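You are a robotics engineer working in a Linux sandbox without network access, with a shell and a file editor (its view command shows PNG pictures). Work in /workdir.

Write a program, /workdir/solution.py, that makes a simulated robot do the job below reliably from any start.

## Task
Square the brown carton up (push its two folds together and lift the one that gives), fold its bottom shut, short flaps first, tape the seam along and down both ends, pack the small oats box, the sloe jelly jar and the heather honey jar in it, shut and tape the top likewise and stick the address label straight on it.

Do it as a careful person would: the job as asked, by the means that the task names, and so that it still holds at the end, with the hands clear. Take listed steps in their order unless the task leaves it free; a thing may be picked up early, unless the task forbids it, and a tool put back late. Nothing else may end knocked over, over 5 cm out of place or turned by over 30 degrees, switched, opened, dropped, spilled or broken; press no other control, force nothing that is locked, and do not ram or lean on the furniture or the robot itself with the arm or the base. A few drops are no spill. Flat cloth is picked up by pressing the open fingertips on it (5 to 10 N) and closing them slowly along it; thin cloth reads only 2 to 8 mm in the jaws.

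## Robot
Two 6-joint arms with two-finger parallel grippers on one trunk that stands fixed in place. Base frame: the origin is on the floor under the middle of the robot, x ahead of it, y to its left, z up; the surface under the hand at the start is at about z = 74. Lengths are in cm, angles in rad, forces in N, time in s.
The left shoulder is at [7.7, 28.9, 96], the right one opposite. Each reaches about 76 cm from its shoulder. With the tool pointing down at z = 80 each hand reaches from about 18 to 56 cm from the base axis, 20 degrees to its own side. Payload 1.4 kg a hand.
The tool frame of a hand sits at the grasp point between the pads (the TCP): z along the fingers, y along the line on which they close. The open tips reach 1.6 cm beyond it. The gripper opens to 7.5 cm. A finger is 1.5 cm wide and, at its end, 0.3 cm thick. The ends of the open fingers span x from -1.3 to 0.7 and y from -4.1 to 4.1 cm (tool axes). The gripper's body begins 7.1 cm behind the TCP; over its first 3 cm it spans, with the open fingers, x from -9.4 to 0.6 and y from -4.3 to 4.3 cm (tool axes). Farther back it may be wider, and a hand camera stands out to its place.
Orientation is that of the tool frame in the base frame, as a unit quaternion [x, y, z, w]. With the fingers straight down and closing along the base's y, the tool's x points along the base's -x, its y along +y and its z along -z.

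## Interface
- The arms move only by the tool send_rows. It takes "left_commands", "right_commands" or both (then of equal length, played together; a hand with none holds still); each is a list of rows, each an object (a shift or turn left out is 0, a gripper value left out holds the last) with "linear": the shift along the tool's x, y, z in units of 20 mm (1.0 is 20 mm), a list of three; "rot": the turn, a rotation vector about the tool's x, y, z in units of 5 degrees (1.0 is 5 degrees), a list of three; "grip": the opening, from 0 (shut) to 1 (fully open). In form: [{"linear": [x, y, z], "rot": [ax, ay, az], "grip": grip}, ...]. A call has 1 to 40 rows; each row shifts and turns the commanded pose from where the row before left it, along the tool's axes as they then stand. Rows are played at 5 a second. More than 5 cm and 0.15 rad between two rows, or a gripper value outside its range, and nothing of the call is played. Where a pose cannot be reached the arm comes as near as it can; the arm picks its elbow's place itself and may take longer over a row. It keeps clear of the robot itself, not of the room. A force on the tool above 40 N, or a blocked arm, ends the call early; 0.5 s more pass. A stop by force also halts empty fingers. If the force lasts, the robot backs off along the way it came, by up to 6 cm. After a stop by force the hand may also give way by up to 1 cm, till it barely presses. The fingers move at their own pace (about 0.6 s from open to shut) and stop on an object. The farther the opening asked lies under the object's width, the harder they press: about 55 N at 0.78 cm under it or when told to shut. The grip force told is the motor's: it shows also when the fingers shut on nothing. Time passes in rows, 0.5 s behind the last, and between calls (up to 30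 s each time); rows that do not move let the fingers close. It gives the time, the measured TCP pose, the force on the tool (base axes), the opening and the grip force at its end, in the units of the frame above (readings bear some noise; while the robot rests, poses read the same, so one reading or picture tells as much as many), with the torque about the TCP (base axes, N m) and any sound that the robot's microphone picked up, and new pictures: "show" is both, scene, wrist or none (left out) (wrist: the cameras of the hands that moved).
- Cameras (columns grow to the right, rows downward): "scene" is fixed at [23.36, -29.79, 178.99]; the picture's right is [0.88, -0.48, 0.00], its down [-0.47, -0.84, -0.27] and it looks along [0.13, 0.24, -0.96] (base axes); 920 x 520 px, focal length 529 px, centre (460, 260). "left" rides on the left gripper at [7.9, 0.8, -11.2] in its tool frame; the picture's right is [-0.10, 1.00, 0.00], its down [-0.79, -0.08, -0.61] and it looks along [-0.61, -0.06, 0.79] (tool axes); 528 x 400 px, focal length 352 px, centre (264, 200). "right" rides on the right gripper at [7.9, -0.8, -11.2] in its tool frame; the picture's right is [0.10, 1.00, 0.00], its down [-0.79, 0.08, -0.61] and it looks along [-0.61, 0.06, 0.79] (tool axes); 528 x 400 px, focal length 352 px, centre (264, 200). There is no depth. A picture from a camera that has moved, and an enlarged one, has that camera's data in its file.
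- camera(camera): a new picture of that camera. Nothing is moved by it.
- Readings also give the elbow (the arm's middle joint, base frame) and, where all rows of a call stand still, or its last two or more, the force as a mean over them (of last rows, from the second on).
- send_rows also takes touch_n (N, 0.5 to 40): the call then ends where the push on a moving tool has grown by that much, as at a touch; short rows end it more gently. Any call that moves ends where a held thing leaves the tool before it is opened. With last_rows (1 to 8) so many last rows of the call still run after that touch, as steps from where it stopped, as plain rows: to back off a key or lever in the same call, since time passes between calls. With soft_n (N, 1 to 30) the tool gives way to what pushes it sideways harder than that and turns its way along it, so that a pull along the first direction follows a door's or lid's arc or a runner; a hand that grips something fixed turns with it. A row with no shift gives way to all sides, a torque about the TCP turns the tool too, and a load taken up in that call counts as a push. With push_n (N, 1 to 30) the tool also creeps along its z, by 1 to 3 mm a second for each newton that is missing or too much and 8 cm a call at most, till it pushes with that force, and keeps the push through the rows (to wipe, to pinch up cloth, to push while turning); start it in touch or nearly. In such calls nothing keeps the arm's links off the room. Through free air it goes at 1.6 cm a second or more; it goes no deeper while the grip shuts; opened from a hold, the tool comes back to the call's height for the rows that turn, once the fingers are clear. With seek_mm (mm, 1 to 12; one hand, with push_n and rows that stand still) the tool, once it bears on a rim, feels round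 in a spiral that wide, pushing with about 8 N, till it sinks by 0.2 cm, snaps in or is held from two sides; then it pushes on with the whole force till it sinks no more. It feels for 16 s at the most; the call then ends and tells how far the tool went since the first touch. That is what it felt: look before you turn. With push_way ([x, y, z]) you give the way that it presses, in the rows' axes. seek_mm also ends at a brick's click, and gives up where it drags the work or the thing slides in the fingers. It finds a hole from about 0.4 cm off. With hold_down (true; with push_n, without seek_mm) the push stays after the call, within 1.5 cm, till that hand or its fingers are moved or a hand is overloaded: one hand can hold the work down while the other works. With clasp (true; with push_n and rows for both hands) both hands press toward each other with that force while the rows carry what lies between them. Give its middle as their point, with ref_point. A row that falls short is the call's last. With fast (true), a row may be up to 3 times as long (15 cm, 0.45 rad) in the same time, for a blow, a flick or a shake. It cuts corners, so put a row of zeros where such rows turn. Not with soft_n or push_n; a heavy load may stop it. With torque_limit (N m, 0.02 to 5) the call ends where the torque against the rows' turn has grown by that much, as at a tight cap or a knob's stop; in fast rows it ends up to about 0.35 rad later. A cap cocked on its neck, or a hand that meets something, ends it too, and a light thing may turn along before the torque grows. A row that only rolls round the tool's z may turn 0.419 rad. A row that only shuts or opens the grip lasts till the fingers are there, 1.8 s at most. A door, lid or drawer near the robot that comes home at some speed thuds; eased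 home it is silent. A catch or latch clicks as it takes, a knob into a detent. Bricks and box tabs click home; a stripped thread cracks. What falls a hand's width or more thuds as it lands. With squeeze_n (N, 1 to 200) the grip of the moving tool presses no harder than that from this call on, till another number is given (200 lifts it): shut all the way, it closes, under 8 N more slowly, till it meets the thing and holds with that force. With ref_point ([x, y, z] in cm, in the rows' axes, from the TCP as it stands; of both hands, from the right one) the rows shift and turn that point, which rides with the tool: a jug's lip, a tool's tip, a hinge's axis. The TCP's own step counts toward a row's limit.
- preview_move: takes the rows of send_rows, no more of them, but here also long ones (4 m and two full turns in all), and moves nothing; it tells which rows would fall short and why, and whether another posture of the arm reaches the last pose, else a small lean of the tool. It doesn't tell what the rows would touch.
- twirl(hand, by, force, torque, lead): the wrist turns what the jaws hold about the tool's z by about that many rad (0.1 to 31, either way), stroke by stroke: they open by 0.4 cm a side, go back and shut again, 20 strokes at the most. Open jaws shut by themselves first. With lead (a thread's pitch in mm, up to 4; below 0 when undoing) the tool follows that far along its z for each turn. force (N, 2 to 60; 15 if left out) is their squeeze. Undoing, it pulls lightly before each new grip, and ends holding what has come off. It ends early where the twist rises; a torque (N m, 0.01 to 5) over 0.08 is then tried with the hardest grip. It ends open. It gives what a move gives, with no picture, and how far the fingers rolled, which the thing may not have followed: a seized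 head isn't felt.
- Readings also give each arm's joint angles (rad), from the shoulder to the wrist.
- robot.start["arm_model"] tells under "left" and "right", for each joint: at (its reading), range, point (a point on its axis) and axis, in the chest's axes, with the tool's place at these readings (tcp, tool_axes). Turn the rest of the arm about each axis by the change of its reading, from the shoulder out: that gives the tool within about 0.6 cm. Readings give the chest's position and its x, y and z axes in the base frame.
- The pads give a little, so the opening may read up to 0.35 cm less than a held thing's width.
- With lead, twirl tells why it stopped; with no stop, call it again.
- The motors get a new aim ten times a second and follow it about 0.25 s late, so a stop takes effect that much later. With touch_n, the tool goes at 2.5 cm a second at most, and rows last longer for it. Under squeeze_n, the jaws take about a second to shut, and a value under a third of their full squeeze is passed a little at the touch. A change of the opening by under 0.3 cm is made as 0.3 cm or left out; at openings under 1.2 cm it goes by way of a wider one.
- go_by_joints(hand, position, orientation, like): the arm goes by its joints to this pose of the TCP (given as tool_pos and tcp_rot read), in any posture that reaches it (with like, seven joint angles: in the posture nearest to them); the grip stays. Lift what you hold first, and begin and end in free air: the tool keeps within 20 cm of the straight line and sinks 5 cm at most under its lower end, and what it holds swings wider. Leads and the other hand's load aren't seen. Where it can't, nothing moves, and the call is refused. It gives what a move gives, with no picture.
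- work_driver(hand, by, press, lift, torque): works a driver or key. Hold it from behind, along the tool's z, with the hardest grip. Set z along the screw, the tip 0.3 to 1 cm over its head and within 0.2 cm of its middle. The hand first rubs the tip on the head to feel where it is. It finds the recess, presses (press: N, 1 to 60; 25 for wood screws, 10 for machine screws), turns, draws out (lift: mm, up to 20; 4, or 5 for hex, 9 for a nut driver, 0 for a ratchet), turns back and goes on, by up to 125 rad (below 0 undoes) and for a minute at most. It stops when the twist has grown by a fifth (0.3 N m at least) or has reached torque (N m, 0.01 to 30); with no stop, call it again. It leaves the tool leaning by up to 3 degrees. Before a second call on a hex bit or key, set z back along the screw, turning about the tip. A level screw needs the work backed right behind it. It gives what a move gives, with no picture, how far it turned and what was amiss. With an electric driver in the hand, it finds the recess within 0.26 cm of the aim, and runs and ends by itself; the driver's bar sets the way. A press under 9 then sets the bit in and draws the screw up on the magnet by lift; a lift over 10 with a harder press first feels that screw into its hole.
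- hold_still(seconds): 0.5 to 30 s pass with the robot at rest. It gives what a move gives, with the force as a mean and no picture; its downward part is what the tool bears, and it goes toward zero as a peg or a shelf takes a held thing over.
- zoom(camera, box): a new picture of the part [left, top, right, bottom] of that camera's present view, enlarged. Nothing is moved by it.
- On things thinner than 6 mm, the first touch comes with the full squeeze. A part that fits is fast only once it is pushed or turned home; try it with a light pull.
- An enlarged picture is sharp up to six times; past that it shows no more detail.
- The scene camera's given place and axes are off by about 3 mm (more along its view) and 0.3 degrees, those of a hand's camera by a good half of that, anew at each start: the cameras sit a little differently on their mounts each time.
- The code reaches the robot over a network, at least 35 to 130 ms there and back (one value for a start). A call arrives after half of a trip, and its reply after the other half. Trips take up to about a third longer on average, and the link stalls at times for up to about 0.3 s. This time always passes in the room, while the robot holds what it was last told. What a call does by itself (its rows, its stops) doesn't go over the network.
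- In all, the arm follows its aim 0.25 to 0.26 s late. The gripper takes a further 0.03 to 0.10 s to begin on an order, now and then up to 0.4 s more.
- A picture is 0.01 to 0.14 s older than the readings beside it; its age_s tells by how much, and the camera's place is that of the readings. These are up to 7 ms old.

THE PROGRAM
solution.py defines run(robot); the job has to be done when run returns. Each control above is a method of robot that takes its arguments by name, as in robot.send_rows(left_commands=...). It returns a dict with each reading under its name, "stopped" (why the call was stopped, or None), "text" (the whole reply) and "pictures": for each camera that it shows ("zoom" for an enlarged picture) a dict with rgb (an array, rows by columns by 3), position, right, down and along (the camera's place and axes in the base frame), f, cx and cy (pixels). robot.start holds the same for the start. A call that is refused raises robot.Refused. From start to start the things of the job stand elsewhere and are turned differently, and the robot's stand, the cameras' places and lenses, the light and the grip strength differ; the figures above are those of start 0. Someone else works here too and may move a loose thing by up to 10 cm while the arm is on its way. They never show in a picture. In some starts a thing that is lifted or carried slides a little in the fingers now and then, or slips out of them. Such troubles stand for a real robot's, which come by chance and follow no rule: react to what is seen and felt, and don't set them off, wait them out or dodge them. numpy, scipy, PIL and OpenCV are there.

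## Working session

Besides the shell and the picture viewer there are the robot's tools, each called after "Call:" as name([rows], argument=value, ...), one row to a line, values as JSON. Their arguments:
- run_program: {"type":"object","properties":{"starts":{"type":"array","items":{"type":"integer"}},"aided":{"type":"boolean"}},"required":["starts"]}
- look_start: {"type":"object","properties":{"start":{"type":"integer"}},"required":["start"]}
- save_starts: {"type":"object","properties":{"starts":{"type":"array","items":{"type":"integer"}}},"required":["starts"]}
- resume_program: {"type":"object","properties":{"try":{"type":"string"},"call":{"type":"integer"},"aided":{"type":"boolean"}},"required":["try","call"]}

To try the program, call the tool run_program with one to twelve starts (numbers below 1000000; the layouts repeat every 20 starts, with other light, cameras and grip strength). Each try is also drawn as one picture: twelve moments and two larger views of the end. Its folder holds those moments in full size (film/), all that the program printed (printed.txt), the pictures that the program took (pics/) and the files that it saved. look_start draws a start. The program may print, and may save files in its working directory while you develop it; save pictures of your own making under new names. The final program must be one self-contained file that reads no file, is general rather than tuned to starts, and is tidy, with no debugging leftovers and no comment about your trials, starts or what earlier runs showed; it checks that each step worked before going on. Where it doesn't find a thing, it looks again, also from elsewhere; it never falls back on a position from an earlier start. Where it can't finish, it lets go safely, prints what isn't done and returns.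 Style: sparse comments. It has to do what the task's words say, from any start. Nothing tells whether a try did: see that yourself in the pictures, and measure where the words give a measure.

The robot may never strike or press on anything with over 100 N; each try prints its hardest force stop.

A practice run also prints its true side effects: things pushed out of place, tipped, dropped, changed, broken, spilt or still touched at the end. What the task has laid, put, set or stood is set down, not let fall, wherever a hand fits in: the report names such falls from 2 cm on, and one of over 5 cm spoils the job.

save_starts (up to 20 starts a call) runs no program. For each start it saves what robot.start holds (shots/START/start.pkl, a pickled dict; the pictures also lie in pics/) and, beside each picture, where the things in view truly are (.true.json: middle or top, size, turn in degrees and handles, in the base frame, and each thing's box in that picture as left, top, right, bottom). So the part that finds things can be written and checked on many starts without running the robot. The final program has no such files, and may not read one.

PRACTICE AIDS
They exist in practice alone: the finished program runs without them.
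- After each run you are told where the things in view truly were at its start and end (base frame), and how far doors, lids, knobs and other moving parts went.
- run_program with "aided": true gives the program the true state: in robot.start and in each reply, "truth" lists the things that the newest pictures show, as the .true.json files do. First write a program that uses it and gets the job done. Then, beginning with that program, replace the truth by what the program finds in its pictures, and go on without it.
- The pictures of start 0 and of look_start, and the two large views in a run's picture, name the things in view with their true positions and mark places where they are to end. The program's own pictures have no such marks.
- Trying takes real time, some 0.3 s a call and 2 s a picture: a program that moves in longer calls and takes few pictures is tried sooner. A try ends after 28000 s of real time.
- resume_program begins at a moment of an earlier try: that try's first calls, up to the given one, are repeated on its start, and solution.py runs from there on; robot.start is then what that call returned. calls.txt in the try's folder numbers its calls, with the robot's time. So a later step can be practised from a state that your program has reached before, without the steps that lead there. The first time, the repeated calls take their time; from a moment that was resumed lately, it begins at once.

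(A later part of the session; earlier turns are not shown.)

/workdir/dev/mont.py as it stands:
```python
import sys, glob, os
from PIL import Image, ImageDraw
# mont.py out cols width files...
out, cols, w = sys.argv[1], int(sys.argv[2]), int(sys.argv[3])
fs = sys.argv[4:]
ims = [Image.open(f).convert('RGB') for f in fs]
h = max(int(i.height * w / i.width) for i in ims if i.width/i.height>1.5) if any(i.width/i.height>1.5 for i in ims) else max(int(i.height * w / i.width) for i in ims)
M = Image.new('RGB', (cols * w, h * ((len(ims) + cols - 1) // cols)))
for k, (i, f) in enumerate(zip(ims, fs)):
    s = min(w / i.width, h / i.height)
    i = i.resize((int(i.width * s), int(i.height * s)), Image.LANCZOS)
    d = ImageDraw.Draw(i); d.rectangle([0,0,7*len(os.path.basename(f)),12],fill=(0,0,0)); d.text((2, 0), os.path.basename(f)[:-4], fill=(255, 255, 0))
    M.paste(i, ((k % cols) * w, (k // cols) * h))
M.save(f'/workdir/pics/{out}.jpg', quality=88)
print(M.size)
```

Call:
resume_program(try="080_start27", call=337, aided=true)

```text
start 27: the program ran to its end; ended at 684 s after 49 calls; force stops 0; side effects: none; picture: runs/083_start27/film.png
truly, at the start (base frame, cm): brown carton middle [38.3, -16.7, 74.2], turned -110.0 degrees; small oats box middle [46.3, 27.3, 75.8], turned 80.0 degrees; brown carton inside top [34.1, -15.2, 81.8], turned -110.0 degrees; sloe jelly jar middle [28.2, 15.1, 77.1], turned -118.0 degrees; heather honey jar middle [23.0, 27.1, 77.1], turned 69.0 degrees; address label middle [45.1, 9.6, 81.5], turned -124.0 degrees; brown carton left bottom flap middle [31.5, -10.5, 74.8], turned to 0.0 degrees (shut 90.0, open 0.0); brown carton front bottom flap middle [29.9, -13.7, 74.2], turned to 0.0 degrees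 (shut 90.0, open 0.0); brown carton left wall middle [39.5, -13.4, 74.8], turned to 2.0 degrees (shut 90.0, open 0.0); brown carton back bottom flap middle [24.8, -27.8, 75.1], turned to 0.0 degrees (shut 90.0, open 0.0); brown carton left top flap middle [47.5, -16.3, 74.8], turned to 0.0 degrees (shut 90.0, open 0.0); brown carton back wall middle [33.2, -30.8, 75.1], turned to 178.0 degrees (shut 90.0, open 0.0); brown carton front top flap middle [46.6, -19.7, 74.2], turned to 0.0 degrees (shut 90.0, open 0.0); label feeder middle [47.3, 8.1, 77.7], turned -124.0 degrees; brown carton back top flap middle [41.6, -33.8, 75.1], turned to 0.0 degrees (shut 90.0, open 0.0)
truly, at the end (base frame, cm): brown carton middle [26.2, -11.9, 79.2], turned 101.0 degrees; small oats box middle [38.3, -11.4, 76.4], turned -72.0 degrees; sloe jelly jar middle [33.0, -16.7, 77.8], turned -138.0 degrees; heather honey jar middle [31.9, -10.5, 77.5], turned -49.0 degrees; address label middle [45.1, 9.6, 81.5], turned -124.0 degrees; red tape gun middle [44.6, -54.4, 76.9], turned 23.0 degrees; brown carton left wall middle [35.8, -21.2, 79.2], turned to 87.9 degrees (shut 90.0, open 0.0); brown carton left top flap middle [34.9, -17.4, 83.9], turned to 90.0 degrees (shut 90.0, open 0.0); brown carton left bottom flap middle [34.9, -17.4, 74.5], turned to 89.7 degrees (shut 90.0, open 0.0); label feeder middle [47.3, 8.1, 77.7], turned -124.0 degrees; brown carton right wall middle [31.5, 0.8, 79.2], turned to 87.9 degrees (shut 90.0, open 0.0); brown carton right top flap middle [32.4, -2.9, 83.8], turned to 91.9 degrees (shut 90.0, open 0.0)
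truly, parts that move: brown carton left bottom flap turns from 90 (shut) to 0 (open) degrees: 0 at the start, 0 to 89.9 on the way, 89.7 at the end; brown carton front bottom flap turns from 90 (shut) to 0 (open) degrees: 0 at the start, 0 to 90.2 on the way, 90.1 at the end; brown carton left wall turns from 90 (shut) to 0 (open) degrees: 2 at the start, 2 to 87.9 on the way, 87.9 at the end; brown carton back bottom flap turns from 90 (shut) to 0 (open) degrees: 0 at the start, 0 to 90 on the way, 90 at the end; brown carton left top flap turns from 90 (shut) to 0 (open) degrees: 0 at the start, 0 to 91 on the way, 90 at the end; brown carton back wall turns from 90 (shut) to 0 (open) degrees: 178 at the start, 92.1 to 178 on the way, 92.1 at the end; brown carton front top flap turns from 90 (shut) to 0 (open) degrees: 0 at the start, -7.1 to 90.3 on the way, 90.3 at the end; brown carton back top flap turns from 90 (shut) to 0 (open) degrees: 0 at the start, -10.2 to 90.4 on the way, 90.3 at the end
   o[ 33.6 -10.2  79.2] yaw101  th87.9 lB=90 rB=91 fT=90 kT=90 lT=90 rT=92
   above o [ 33.6 -10.2] -79 roller [ 8.4  1.3 12.2] nominal-true [ 0.3 -0.8 -0.6] psi 4 w [-0.05 -0.99 -0.11]
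   ~ 646.5 ['heard: rip, rip']
   rolled o [ 33.6 -10.2] -79 roller [3.4 0.7 7.1] nominal-true [ 0.8 -0.9 -0.5] psi 5 w [-0.   -1.   -0.03]
   free o [ 33.6 -10.2] -79 roller [3.4 0.5 7.1] nominal-true [ 0.7 -0.7 -0.5] psi 5 w [ 0.03 -1.   -0.02]
   ~ 655.4 ['heard: rip, rip']
   rolled o [ 33.7 -10.2] -79 roller [-7.9  0.8  7. ] nominal-true [ 1.1 -0.8 -0.1] psi 5 w [-0.07 -1.   -0.03]
   ~ 658.1 ['heard: rip']
   edge o [ 33.6 -10.2] -79 roller [-12.   -0.4   7.2] nominal-true [ 1.2 -0.2 -0.1] psi 5 w [ 0.13 -0.99  0.  ]
   beyond o [ 33.6 -10.2] -79 roller [-14.3   0.3   7.1] nominal-true [ 1.3 -0.5  0.1] psi 3 w [-0.08 -1.   -0.02]
   beyond o [ 33.6 -10.2] -79 roller [-15.8  -0.    7.2] nominal-true [ 1.4 -0.3  0.2] psi 4 w [ 0.04 -1.   -0.01]
   beyond o [ 33.6 -10.2] -79 roller [-18.3   0.1   7.4] nominal-true [ 1.5 -0.3  0.2] psi 4 w [ 0.01 -1.   -0.01]
   down o [ 33.6 -10.2] -79 roller [-18.5   0.2   6.5] nominal-true [ 1.5 -0.3  0.1] psi 3 w [ 0.01 -1.   -0.02]
   down o [ 33.6 -10.2] -79 roller [-18.5   0.2   4.8] nominal-true [ 1.4 -0.2  0.2] psi 4 w [ 0.01 -1.   -0.02]
   ~ 665.6 ['heard: snap']
   down o [ 33.6 -10.2] -79 roller [-18.5   0.4   3.3] nominal-true [ 1.3 -0.4  0.2] psi 4 w [ 0.01 -1.   -0.02]
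   off o [ 33.6 -10.2] -79 roller [-19.3   0.   12. ] nominal-true [ 1.6 -0.3  0.2] psi 4 w [-0.   -1.   -0.01]
```

```bash
cd /workdir/dev; head -4 ../runs/083_start27/printed.txt | cut -c1-120; python3 mont.py z 3 500 $(ls ../runs/083_start27/pics/*zoom.png | tail -11 | sed -n '1p;6p;7p;9p;10p;11p')
```

```text
   o[ 33.6 -10.2  79.2] yaw101  th87.9 lB=90 rB=91 fT=90 kT=90 lT=90 rT=92
   above o [ 33.6 -10.2] -79 roller [ 8.4  1.3 12.2] nominal-true [ 0.3 -0.8 -0.6] psi 4 w [-0.05 -0.99 -0.11]
   ~ 646.5 ['heard: rip, rip']
   rolled o [ 33.6 -10.2] -79 roller [3.4 0.7 7.1] nominal-true [ 0.8 -0.9 -0.5] psi 5 w [-0.   -1.   -0.03]
(1500, 564)
```

View /workdir/pics/z.jpg

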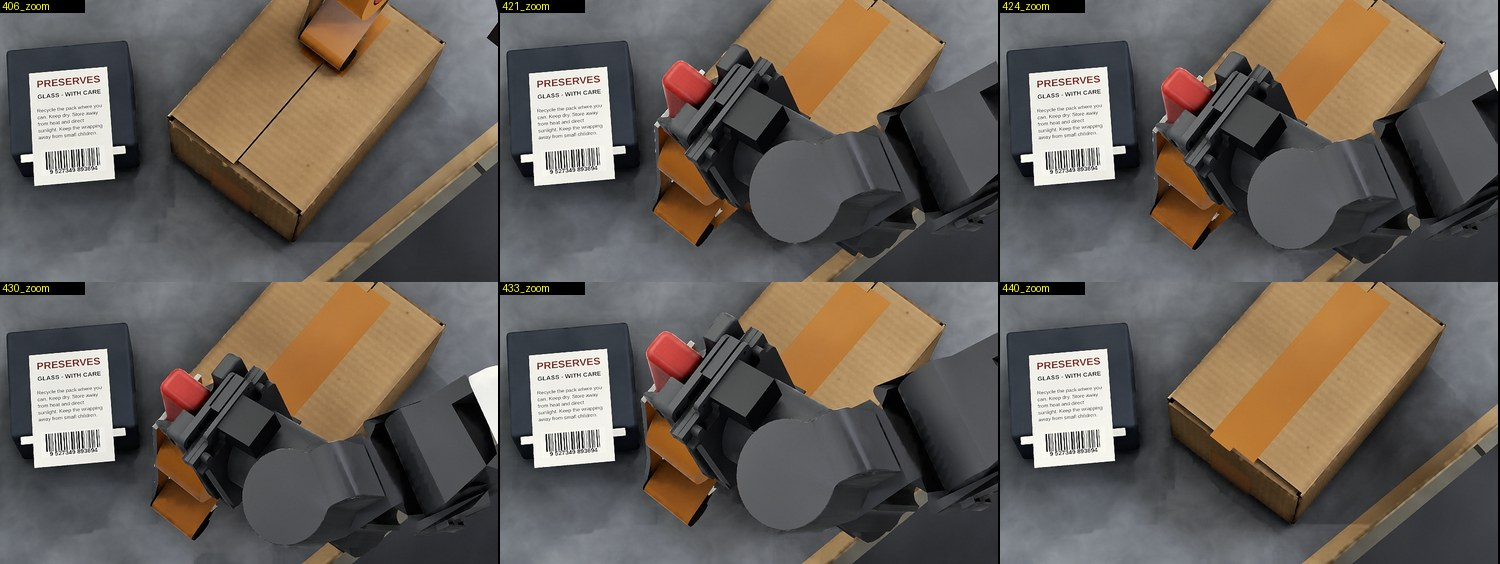

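```bash
cd /workdir; ls dev; wc -l dev/*.py | tail -50; ls runs | tail -5; ls runs/083_start27/pics | tail -20; cat runs/083_start27/printed.txt | tail -30
```

```text
b.sh
body.py
build.sh
crop.py
dbg.py
e1.py
e10.py
e11.py
e12.py
e13.py
e14.py
e15.py
e16.py
e17.py
e18.py
e19.py
e2.py
e20.py
e21.py
e22.py
e23.py
e24.py
e25.py
e26.py
e27.py
e28.py
e3.py
e4.py
e5.py
e6.py
e7.py
e8.py
e9.py
e_open.py
gfit.py
job.py
kin.py
lay.py
m.sh
mock.py
mont.py
p.sh
rel.py
res.py
resume.py
rig.py
s1.py
s2.py
s3.py
s4.py
s5.py
s6.py
s_flaps.py
s_open.py
s_pack.py
s_tape.py
t1.py
t2.py
t3.py
t4.py
t5.py
tools.py
    30 dev/e15.py
    25 dev/e16.py
    45 dev/e17.py
     8 dev/e18.py
    17 dev/e19.py
    12 dev/e2.py
     7 dev/e20.py
    37 dev/e21.py
    27 dev/e22.py
    20 dev/e23.py
    14 dev/e24.py
    19 dev/e25.py
    19 dev/e26.py
    14 dev/e27.py
    19 dev/e28.py
    43 dev/e3.py
    29 dev/e4.py
     5 dev/e5.py
    33 dev/e6.py
    32 dev/e7.py
    31 dev/e8.py
    25 dev/e9.py
    19 dev/e_open.py
    28 dev/gfit.py
    96 dev/job.py
   122 dev/kin.py
    22 dev/lay.py
    44 dev/mock.py
    15 dev/mont.py
    17 dev/rel.py
     5 dev/res.py
     2 dev/resume.py
   138 dev/rig.py
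    38 dev/s1.py
    19 dev/s2.py
    28 dev/s3.py
    23 dev/s4.py
     7 dev/s5.py
    32 dev/s6.py
   252 dev/s_flaps.py
   158 dev/s_open.py
    58 dev/s_pack.py
   142 dev/s_tape.py
    11 dev/t1.py
    21 dev/t2.py
     5 dev/t3.py
    12 dev/t4.py
    26 dev/t5.py
    24 dev/tools.py
  2527 total
079_start27
080_start27
081_start27
082_start27
083_start27
421_zoom.json
421_zoom.png
423_scene.json
423_scene.png
424_zoom.json
424_zoom.png
426_scene.json
426_scene.png
427_zoom.json
427_zoom.png
429_scene.json
429_scene.png
430_zoom.json
430_zoom.png
432_scene.json
432_scene.png
433_zoom.json
433_zoom.png
440_zoom.json
440_zoom.png
   o[ 33.6 -10.2  79.2] yaw101  th87.9 lB=90 rB=91 fT=90 kT=90 lT=90 rT=92
   above o [ 33.6 -10.2] -79 roller [ 8.4  1.3 12.2] nominal-true [ 0.3 -0.8 -0.6] psi 4 w [-0.05 -0.99 -0.11]
   ~ 646.5 ['heard: rip, rip']
   rolled o [ 33.6 -10.2] -79 roller [3.4 0.7 7.1] nominal-true [ 0.8 -0.9 -0.5] psi 5 w [-0.   -1.   -0.03]
   free o [ 33.6 -10.2] -79 roller [3.4 0.5 7.1] nominal-true [ 0.7 -0.7 -0.5] psi 5 w [ 0.03 -1.   -0.02]
   ~ 655.4 ['heard: rip, rip']
   rolled o [ 33.7 -10.2] -79 roller [-7.9  0.8  7. ] nominal-true [ 1.1 -0.8 -0.1] psi 5 w [-0.07 -1.   -0.03]
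   ~ 658.1 ['heard: rip']
   edge o [ 33.6 -10.2] -79 roller [-12.   -0.4   7.2] nominal-true [ 1.2 -0.2 -0.1] psi 5 w [ 0.13 -0.99  0.  ]
   beyond o [ 33.6 -10.2] -79 roller [-14.3   0.3   7.1] nominal-true [ 1.3 -0.5  0.1] psi 3 w [-0.08 -1.   -0.02]
   beyond o [ 33.6 -10.2] -79 roller [-15.8  -0.    7.2] nominal-true [ 1.4 -0.3  0.2] psi 4 w [ 0.04 -1.   -0.01]
   beyond o [ 33.6 -10.2] -79 roller [-18.3   0.1   7.4] nominal-true [ 1.5 -0.3  0.2] psi 4 w [ 0.01 -1.   -0.01]
   down o [ 33.6 -10.2] -79 roller [-18.5   0.2   6.5] nominal-true [ 1.5 -0.3  0.1] psi 3 w [ 0.01 -1.   -0.02]
   down o [ 33.6 -10.2] -79 roller [-18.5   0.2   4.8] nominal-true [ 1.4 -0.2  0.2] psi 4 w [ 0.01 -1.   -0.02]
   ~ 665.6 ['heard: snap']
   down o [ 33.6 -10.2] -79 roller [-18.5   0.4   3.3] nominal-true [ 1.3 -0.4  0.2] psi 4 w [ 0.01 -1.   -0.02]
   off o [ 33.6 -10.2] -79 roller [-19.3   0.   12. ] nominal-true [ 1.6 -0.3  0.2] psi 4 w [-0.   -1.   -0.01]
```

View /workdir/runs/083_start27/pics/440_zoom.png

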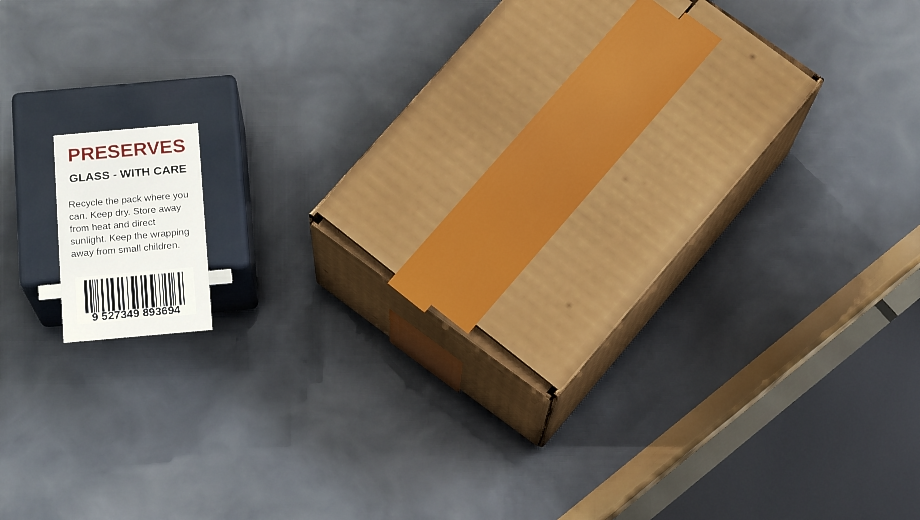

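```bash
cd /workdir/dev; cat kin.py rig.py body.py job.py
```

```text
import itertools
import math
import numpy as np
import cv2
from scipy.optimize import least_squares
from scipy.spatial.transform import Rotation

TABLE = 74.0
X, Y, Z = np.eye(3)
rad, deg = math.radians, math.degrees


def vec(*a):
    return np.array(a, float)


def unit(v):
    v = np.asarray(v, float)
    return v / np.linalg.norm(v)


def wrap(a, period=2 * math.pi):
    return (a + period / 2) % period - period / 2


def turn(axis, angle):
    return Rotation.from_rotvec(unit(axis) * angle).as_matrix()


def rotvec(R):
    return Rotation.from_matrix(R).as_rotvec()


def pose(p=(0, 0, 0), R=np.eye(3)):
    T = np.eye(4)
    T[:3, :3], T[:3, 3] = R, p
    return T


def inv(T):
    return pose(-T[:3, :3].T @ T[:3, 3], T[:3, :3].T)


def apply(T, p):
    return np.asarray(p, float) @ T[:3, :3].T + T[:3, 3]


def axes(z, x=None, y=None):
    """Tool orientation with the fingers along z and its x (or y) as near as can be to the given one."""
    z = unit(z)
    x = unit(np.cross(y, z)) if x is None else unit(np.asarray(x, float) - z * np.dot(x, z))
    return np.column_stack([x, np.cross(z, x), z])


def blend(A, B, s):
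    R = A[:3, :3] @ Rotation.from_rotvec(s * rotvec(A[:3, :3].T @ B[:3, :3])).as_matrix()
    return pose(A[:3, 3] + s * (B[:3, 3] - A[:3, 3]), R)


def gap(A, B):
    return np.linalg.norm(A[:3, 3] - B[:3, 3]), np.linalg.norm(rotvec(A[:3, :3].T @ B[:3, :3]))


# ---------------------------------------------------------------- arm kinematics

UPPER, FORE, BEND, LINK, HAND, OFFSET = 26.4, 25.22, 0.2402, 7.39, 16.68, 4.4
LOW = vec(-2.58, -1.535, 0.035, -1.535, 0.035, -2.059)
HIGH = vec(3.02, 2.059, 3.054, 1.535, 3.106, 2.059)
TIP = vec(-0.2, 0, 1.6)
SIDE = {"left": 1.0, "right": -1.0}


def chain(hand, q):
    """Tool pose and the shoulder, elbow, wrist and hand-joint places for joint angles q."""
    s = SIDE[hand]
    out = vec(math.cos(q[0]), -s * math.sin(q[0]), 0)
    side = np.cross(Z, out)
    lean = lambda a: math.sin(a) * out + math.cos(a) * Z
    shoulder = vec(6, 30 * s, 96) + 2 * out
    elbow = shoulder + UPPER * lean(q[1])
    wrist = elbow + FORE * lean(q[1] + q[2] - BEND)
    d = lean(q[1] + q[2] + q[3])
    joint = wrist + LINK * d
    x0 = np.cross(side, d)
    z = math.sin(q[4]) * d - s * math.cos(q[4]) * side
    x = math.cos(q[5]) * x0 - s * math.sin(q[5]) * np.cross(z, x0)
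    return pose(joint + HAND * z + OFFSET * x, np.column_stack([x, np.cross(z, x), z])), (shoulder, elbow, wrist, joint)


def solve(hand, T):
    """Joint angles for a tool pose and the least room to any limit (below 0: out of reach)."""
    s = SIDE[hand]
    x, z = T[:3, 0], T[:3, 2]
    joint = T[:3, 3] - OFFSET * x - HAND * z - vec(6, 30 * s, 96)
    a = math.atan2(joint[1], joint[0])
    out = vec(math.cos(a), math.sin(a), 0)
    side = vec(-out[1], out[0], 0)
    pitch = wrap(math.atan2(z @ out, z[2]) - 2.4) + 2.4
    d = math.sin(pitch) * out + math.cos(pitch) * Z
    r, h = joint @ out - 2 - LINK * math.sin(pitch), joint[2] - LINK * math.cos(pitch)
    reach = math.hypot(r, h)
    inner = math.acos(max(-1, min(1, (reach ** 2 - UPPER ** 2 - FORE ** 2) / (2 * UPPER * FORE))))
    q1 = wrap(math.atan2(r, h) - 1) + 1 - math.atan2(FORE * math.sin(inner), UPPER + FORE * math.cos(inner))
    x0 = np.cross(side, d)
    q = vec(-s * a, q1, inner + BEND, pitch - q1 - inner - BEND, math.atan2(z @ d, -s * (z @ side)),
            math.atan2(-s * (x @ np.cross(z, x0)), x @ x0))
    room = min((q - LOW).min(), (HIGH - q).min(), (UPPER + FORE - 0.5 - reach) / 10)
    return q, room


def ease(hand, T, at=TIP, spare=0.06):
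    """The pose nearest to T that the arm can take, with the tool's point `at` left in place."""
    q, room = solve(hand, T)
    if room >= spare:
        return T
    low, high = LOW + spare, HIGH - spare
    low[2] = 0.62

    def miss(q):
        A = chain(hand, q)[0]
        return np.r_[apply(A, at) - apply(T, at), 0.5 * rotvec(A[:3, :3].T @ T[:3, :3])]
    return chain(hand, least_squares(miss, np.clip(q, low + 1e-3, high - 1e-3), bounds=(low, high)).x)[0]


# ---------------------------------------------------------------- motion

DOWN = axes(-Z, x=-X)
OPENING = 7.5


class Failed(Exception):
    pass


class Rig:
    """Keeps both arms' commanded poses and turns waypoints into rows."""

    def __init__(self, robot):
        self.robot, self.last = robot, robot.start
        self.aim = {h: self.at(h) for h in SIDE}
        self.opening = {h: None for h in SIDE}

    def at(self, hand):
        return pose(self.last[hand + "_tool_pos"], Rotation.from_quat(self.last[hand + "_tcp_rot"]).as_matrix())

    def force(self, hand):
        return vec(*self.last[hand + "_contact_force"])

    def width(self, hand):
        return self.last[hand + "_width"]

    def play(self, paths, grips=None, **options):
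        """Plays one pose a row for each hand. Gives the reason of a stop, or None."""
        n = max(len(p) for p in paths.values())
        paths = {h: [self.aim[h]] + [ease(h, T, spare=0.015) for T in list(p) + [p[-1]] * (n - len(p))] for h, p in paths.items()}
        parts = [max(math.ceil(max(np.divide(gap(p[i], p[i + 1]), (4.95, 0.149))) + 1e-9) for p in paths.values()) for i in range(n)]
        source = [i for i, m in enumerate(parts) for _ in range(m)]
        paths = {h: p[:1] + [blend(p[i], p[i + 1], (k + 1) / m) for i, m in enumerate(parts) for k in range(m)] for h, p in paths.items()}
        n = len(source)
        for first in range(0, n, 40):
            call = {}
            for h, path in paths.items():
                rows = []
                for i in range(first, min(first + 40, n)):
                    step = inv(path[i]) @ path[i + 1]
                    row = {"linear": (step[:3, 3] / 2).tolist(), "rot": (rotvec(step[:3, :3]) / rad(5)).tolist()}
                    if grips and grips.get(h) is not None:
                        g = grips[h][min(source[i], len(grips[h]) - 1)] if np.ndim(grips[h]) else grips[h]
                        row["grip"] = float(np.clip(g / OPENING, 0, 1))
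                    rows.append(row)
                call[h + "_commands"] = rows
            self.last = self.robot.send_rows(**call, **options)
            stop = self.last["stopped"] or ("out of reach" if "out of reach" in self.last["text"] else None)
            for h, path in paths.items():
                part = path[first:first + 41]
                self.aim[h] = self.nearest(h, part) if stop else part[-1]
            if "commanded pose is now the measured one" in self.last["text"]:
                self.aim = {h: self.at(h) for h in SIDE}
            if stop:
                return stop
        return None

    def nearest(self, hand, path):
        here = self.at(hand)
        fine = [blend(a, b, s) for a, b in zip(path, path[1:]) for s in np.linspace(0, 1, 11)]
        return min(fine, key=lambda T: gap(T, here)[0] + 5 * gap(T, here)[1])

    def move(self, left=None, right=None, speed=15.0, spin=0.6, grips=None, rest=0, **options):
        """Straight moves through waypoints; with both hands, their legs are played together."""
        ways = {h: [w] if np.ndim(w) == 2 else list(w) for h, w in (("left", left), ("right", right)) if w is not None}
        legs = max(len(w) for w in ways.values())
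        paths, at = {h: [] for h in ways}, dict(self.aim)
        for k in range(legs):
            to = {h: w[min(k, len(w) - 1)] for h, w in ways.items()}
            n = max(max(gap(at[h], to[h])[0] / min(speed / 5, 4.9), gap(at[h], to[h])[1] / min(spin / 5, 0.147)) for h in ways)
            n = max(1, math.ceil(n - 1e-6))
            for h in ways:
                paths[h] += [blend(at[h], to[h], (i + 1) / n) for i in range(n)]
            at.update(to)
        for h in paths:
            paths[h] += [paths[h][-1]] * rest
        return self.play(paths, grips, **options)

    def go(self, hand, way, grip=None, **options):
        return self.move(**{hand: way}, grips={hand: grip}, **options)

    def by_joints(self, hand, way, speed):
        """Rows that follow the joints' straight way through the waypoints."""
        qs = [np.clip(solve(hand, T)[0], LOW, HIGH) for T in way]
        fine = [blend(way[0], chain(hand, qs[0])[0], s) for s in np.linspace(0, 1, 21)]
        fine += [chain(hand, a + (b - a) * s)[0] for a, b in zip(qs, qs[1:]) for s in np.linspace(0, 1, 101)]
        path, at = [], way[0]
        for T, after in zip(fine, fine[1:]):
            d, a = gap(at, after)
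            if d > speed / 5 or a > 0.14:
                path.append(T)
                at = T
        return path + [fine[-1]]

    def jaws(self, hand, opening, **options):
        return self.play({hand: [self.aim[hand]] * 2}, {hand: opening}, **options)

    def shift(self, hand, by, **options):
        return self.go(hand, pose(by) @ self.aim[hand], **options)

    def settle(self, hand, goal, tries=2, within=0.2):
        """Takes up the lag of the soft joints."""
        for _ in range(tries):
            here = self.at(hand)
            d, a = gap(here, goal)
            if d < within and a < 0.02:
                break
            aim = self.aim[hand]
            self.go(hand, pose(aim[:3, 3] + goal[:3, 3] - here[:3, 3], goal[:3, :3] @ here[:3, :3].T @ aim[:3, :3]))

    def picture(self, camera, box=None):
        if box is None:
            return self.robot.camera(camera=camera)["pictures"][camera]
        return self.robot.zoom(camera=camera, box=[int(round(b)) for b in box])["pictures"]["zoom"]


def project(pic, p):
    d = np.asarray(p, float) - pic["position"]
    depth = d @ pic["along"]
    return np.stack([pic["cx"] + pic["f"] * (d @ pic["right"]) / depth, pic["cy"] + pic["f"] * (d @ pic["down"]) / depth], -1)


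def ray(pic, uv):
    uv = np.asarray(uv, float)
    return (pic["along"] + (uv[..., :1] - pic["cx"]) / pic["f"] * pic["right"] + (uv[..., 1:] - pic["cy"]) / pic["f"] * pic["down"])


def on_level(pic, uv, z):
    d = ray(pic, uv)
    return pic["position"] + d * (z - pic["position"][2]) / d[..., 2:]


def mount(hand):
    s = SIDE[hand]
    return vec(7.9, 0.8 * s, -11.2), axes(vec(-0.61, -0.06 * s, 0.79), x=vec(-0.10 * s, 1, 0))


STIFF = vec(80, 80, 80, 10, 10, 10)


def tip(p, R, at=TIP):
    """Tool pose that has its point `at` on p."""
    return pose(np.asarray(p, float) - R @ at, R)


def stiffness(hand, T, at):
    """Force for each cm that a point of the tool is held off its aim."""
    q = solve(hand, T)[0]
    J = np.array([apply(chain(hand, q + 1e-4 * d)[0], at) - apply(chain(hand, q)[0], at) for d in np.eye(6)]) / 1e-4
    return np.linalg.inv(J.T @ (J / STIFF[:, None]) / 100)


def pushing(hand, T, *loads):
    """The aim that brings the soft arm to T while it exerts these (force, tool point) loads."""
    q = solve(hand, T)[0]
    here, near = chain(hand, q)[0], [chain(hand, q + 1e-4 * d)[0] for d in np.eye(6)]
    torque = np.zeros(6)
    for load in loads:
        force, at = load if isinstance(load, tuple) else (load, TIP)
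        torque += [(apply(N, at) - apply(here, at)) @ force / 1e-2 for N in near]
    return chain(hand, np.clip(q + torque / STIFF, LOW + 0.02, HIGH - 0.02))[0]


# ---------------------------------------------------------------- room to move

FINGER = vec((-0.3, 0.15, 1.2, 0.4), (-0.3, 0.3, 0.0, 0.6), (-1.8, 0.3, -0.4, 0.6), (-0.2, 0.6, -1.8, 0.8), (-2.2, 0.6, -2.2, 0.8),
             (-4.2, 0.7, -2.4, 0.8), (-0.6, 1.2, -4.0, 1.2), (-3.4, 1.2, -4.4, 1.2), (-6.2, 1.2, -4.2, 1.2),
             (-0.9, 1.6, -6.0, 1.6), (-4.4, 1.6, -6.0, 1.6), (-7.9, 1.6, -6.0, 1.6))
PALM = vec(*[(x, y, -7.9, 1.3) for x in (-8.4, -4.4, -0.4) for y in (-3.3, 0, 3.3)],
           *[(-4.4, 0, z, 3.0) for z in (-10.5, -13.5, -16.7)], (1.5, 0, -12.5, 1.5), (5, 0, -13, 1.5), (8.6, 0, -12.1, 2.2))
TIPS, LINKS = 10, 14


def balls(hand, T, opening=0.0, load=(), joints=None):
    """Rows of centre and radius: the fingertips first, then the hand, what it holds, and the arm."""
    one = FINGER + vec(0, opening / 2, 0, 0)
    local = np.vstack([np.stack([one, one * vec(1, -1, 1, 1)], 1).reshape(-1, 4), PALM, np.reshape(load, (-1, 4))])
    shoulder, elbow, wrist, joint = joints or chain(hand, solve(hand, T)[0])[1]
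    arm = np.vstack([(wrist + joint) / 2, np.linspace(wrist, elbow, 6), np.linspace(elbow, shoulder, 7)])
    return np.column_stack([np.vstack([apply(T, local[:, :3]), arm]), np.r_[local[:, 3], [3.6] * 7, [4.1] * 6, 5.5]])


def block(T, size, rounding=0.0):
    return inv(T), np.asarray(size, float) / 2 - rounding, rounding


def clearance(cloud, blocks):
    least = 99.0
    for back, half, rounding in blocks:
        d = np.abs(apply(back, cloud[:, :3])) - half
        least = min(least, (np.linalg.norm(np.maximum(d, 0), axis=1) + np.minimum(d.max(1), 0) - cloud[:, 3]).min() - rounding)
    return least


def apart(one, other):
    return (np.linalg.norm(one[:, None, :3] - other[:, :3], axis=2) - one[:, None, 3] - other[:, 3]).min()


STAND = block(pose((-4, 0, 55.4)), (40, 80, 60))


def margin(hand, T, blocks=(), opening=0.0, load=(), worked=(), other=None):
    """Least room in cm to the joints' ends, the robot, the table and the blocks; the fingertips may touch `worked`."""
    q, room = solve(hand, T)
    if room < -0.02:
        return 30 * room
    joints = chain(hand, q)[1]
    cloud = balls(hand, T, opening, load, joints)
    return min(30 * room, clearance(cloud[:-7], [STAND, *blocks]), apart(cloud[:-12], cloud[-7:]),
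               1.0 + (cloud[TIPS:, 2] - cloud[TIPS:, 3]).min() - TABLE, 1.0 + clearance(cloud[TIPS:], worked),
               99 if other is None else apart(cloud, other) - 1.5)


# ---------------------------------------------------------------- the carton

LONG, SHORT, BOARD, FLAP = 11.0, 7.5, 0.35, 7.5
HINGE = {"front": 5.08, "back": 5.08, "left": 4.62, "right": 4.62}


class Carton:
    """Its frame has x along the front wall, y from there inward and z toward the end that is worked on."""

    def __init__(self, T, angle=math.pi / 2, flaps=None, lower=None):
        self.T, self.angle = T, angle
        self.flaps = dict(flaps or dict.fromkeys(HINGE, 0.0))
        self.lower = dict(lower or dict.fromkeys(HINGE, 0.0))
        self.a, self.b, self.u, self.o = T[:3].T

    def but(self, T=None, angle=None, **flaps):
        return Carton(self.T if T is None else T, self.angle if angle is None else angle, {**self.flaps, **flaps}, self.lower)

    def wall(self, name):
        """Middle of the wall's inner face, the way along it, its inward normal and half its length."""
        s = self.a * math.cos(self.angle) + self.b * math.sin(self.angle)
        m = np.cross(s, self.u)
        return {"front": (self.o - SHORT * s, self.a, self.b, LONG), "back": (self.o + SHORT * s, self.a, -self.b, LONG),
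                "left": (self.o - LONG * self.a, s, m, SHORT), "right": (self.o + LONG * self.a, s, -m, SHORT)}[name]

    def panels(self):
        """Frame (x along, y toward the free edge, z outward) and size of each wall and flap."""
        found = {}
        for name, h in HINGE.items():
            middle, along, inward, half = self.wall(name)
            parts = {name: (middle, self.u, -inward, 2 * h)}
            for key, up, f in ((name + " flap", self.u, self.flaps[name]), (name + " lower", -self.u, self.lower[name])):
                way = up * math.cos(f) + inward * math.sin(f)
                parts[key] = middle + h * up + FLAP / 2 * way, way, up * math.sin(f) - inward * math.cos(f), FLAP
            for key, (p, way, out, width) in parts.items():
                found[key] = pose(p + BOARD / 2 * out, np.column_stack([along, way, out])), vec(2 * half, width, BOARD)
        return found

    def blocks(self, *skip):
        return [block(*panel) for name, panel in self.panels().items() if name not in skip]

    def cloud(self):
        grid = vec(*[(x, y, 0) for x in np.linspace(-0.5, 0.5, 6) for y in (-0.5, 0, 0.5)])
        points = np.vstack([apply(T, grid * size) for T, size in self.panels().values()])
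        return np.column_stack([points, np.full(len(points), 0.2)])


def level(way):
    way = unit(np.asarray(way) * [1, 1, 0])
    return way, np.cross(Z, way)


def heading(angle):
    return vec(math.cos(angle), math.sin(angle), 0)


def azimuth(way):
    return math.atan2(way[1], way[0])


def lying(front, yaw, angle):
    """The carton on its front wall, whose middle is over this spot, with its bottom toward the robot."""
    a, n = level(heading(yaw))
    o = vec(front[0], front[1], TABLE + BOARD) + SHORT * (a * math.cos(angle) + Z * math.sin(angle))
    return Carton(pose(o, np.column_stack([a, Z, -n])), angle)


def standing(spot, yaw, height, angle=math.pi / 2):
    return Carton(pose((spot[0], spot[1], TABLE + height), turn(Z, yaw)), angle)


# ---------------------------------------------------------------- getting about

OTHER = {"left": "right", "right": "left"}
ASIDE = {"left": chain("left", vec(-0.15, -0.3, 1.75, 1.3, 1.3, -1.45))[0], "right": chain("right", vec(-0.55, -0.3, 1.75, 1.25, 1.6, -1.55))[0]}


def joint_path(hand, way, step=3.0):
    qs = [np.clip(solve(hand, T)[0], LOW, HIGH) for T in way]
    path = [chain(hand, qs[0])[0]]
    for a, b in zip(qs, qs[1:]):
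        n = max(1, math.ceil(np.abs(b - a) @ (30, 30, 22, 14, 10, 7) / step))
        path += [chain(hand, a + (b - a) * (i + 1) / n)[0] for i in range(n)]
    return path


def backed(T, by, up=0.0):
    return pose(T[:3, 3] - by * T[:3, 2] + up * Z, T[:3, :3])


class Mover(Rig):
    """Finds ways for the hands round what stands on the table."""

    def __init__(self, robot):
        super().__init__(robot)
        self.things, self.carton = {}, None
        self.load, self.weight = {h: () for h in SIDE}, {h: () for h in SIDE}

    def around(self, *skip):
        return [b for name, parts in self.things.items() if name not in skip for b in parts]

    def cloud(self, hand, T=None):
        return balls(hand, self.at(hand) if T is None else T, self.width(hand), self.load[hand])

    def bearing(self, hand, T, *loads):
        return pushing(hand, T, *self.weight[hand], *loads) if self.weight[hand] or loads else T

    def route(self, hand, goal, opening, other):
        start, blocks = self.at(hand), self.around() + (self.carton.blocks() if self.carton else [])
        room = lambda T: margin(hand, T, blocks, opening, self.load[hand], other=other)
        ends = room(start), room(goal)

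        def lack(way, worst):
            most = -9.0
            for T in joint_path(hand, [start] + way)[1:-1]:
                far = [gap(T, E)[0] + 6 * gap(T, E)[1] for E in (start, goal)]
                most = max(most, min(2.0, *(e - 0.3 + 0.25 * d for e, d in zip(ends, far))) - room(T))
                if most >= worst:
                    break
            return most

        def ways():
            yield [goal]
            off = lambda T, back, up: ease(hand, backed(T, back, up), spare=0.1)
            steps = (3, 3), (0, 6), (7, 0), (6, 8), (0, 14), (8, 18)
            for one, two in sorted(((p, q) for p in steps for q in steps), key=lambda pq: sum(pq[0] + pq[1])):
                yield [off(start, *one), off(goal, *two), goal]
            luck = np.random.default_rng(0)
            for _ in range(120):
                q = (solve(hand, start)[0] + solve(hand, goal)[0]) / 2 + luck.normal(0, 0.4, 6) - vec(0.1, 0.3, 0, 0, 0, 0)
                one, two = (steps[i] for i in luck.integers(0, 4, 2))
                yield [off(start, *one), chain(hand, np.clip(q, LOW + 0.15, HIGH - 0.15))[0], off(goal, *two), goal]
        best = 99.0, None
        for way in ways():
            short = lack(way, best[0])
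            if short < best[0]:
                best = short, way
            if short <= 0:
                break
        return best

    def travel(self, left=None, right=None, grips=None, speed=24.0):
        """Takes one hand or both through free air."""
        goals = {h: T for h, T in (("left", left), ("right", right)) if T is not None}
        grips = grips or {}
        wide = {h: max(self.width(h), grips.get(h) or 0) for h in goals}
        plans = []
        for order in [list(goals), list(goals)[::-1]][:len(goals)]:
            at, plan = {h: self.at(h) for h in SIDE}, {}
            for h in order:
                plan[h] = self.route(h, goals[h], wide[h], self.cloud(OTHER[h], at[OTHER[h]]))
                at[h] = goals[h]
            plans.append((max(short for short, _ in plan.values()), {h: way for h, (_, way) in plan.items()}))
            if plans[-1][0] <= 0:
                break
        short, ways = min(plans, key=lambda p: p[0])
        if short > 0: print('   ! tight way', round(short,1), *[(h,min((why(h,T,self.around()+(self.carton.blocks() if self.carton else []),wide[h],self.load[h],other=self.cloud(OTHER[h])) for T in joint_path(h,[self.at(h)]+w)),key=lambda t:float(t.split(':')[1]))) for h,w in ways.items()])
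        paths = {h: self.by_joints(h, [self.at(h)] + way, speed) for h, way in ways.items()}
        together = len(paths) == 2 and all(
            apart(*(self.cloud(h, p[min(i, len(p) - 1)]) for h, p in paths.items())) > 3 for i in range(max(map(len, paths.values()))))
        for part in [paths] if together else [{h: p} for h, p in paths.items()]:
            stop = self.play({h: [self.bearing(h, T) for T in p] for h, p in part.items()}, grips)
            if stop:
                return stop
        return None
```

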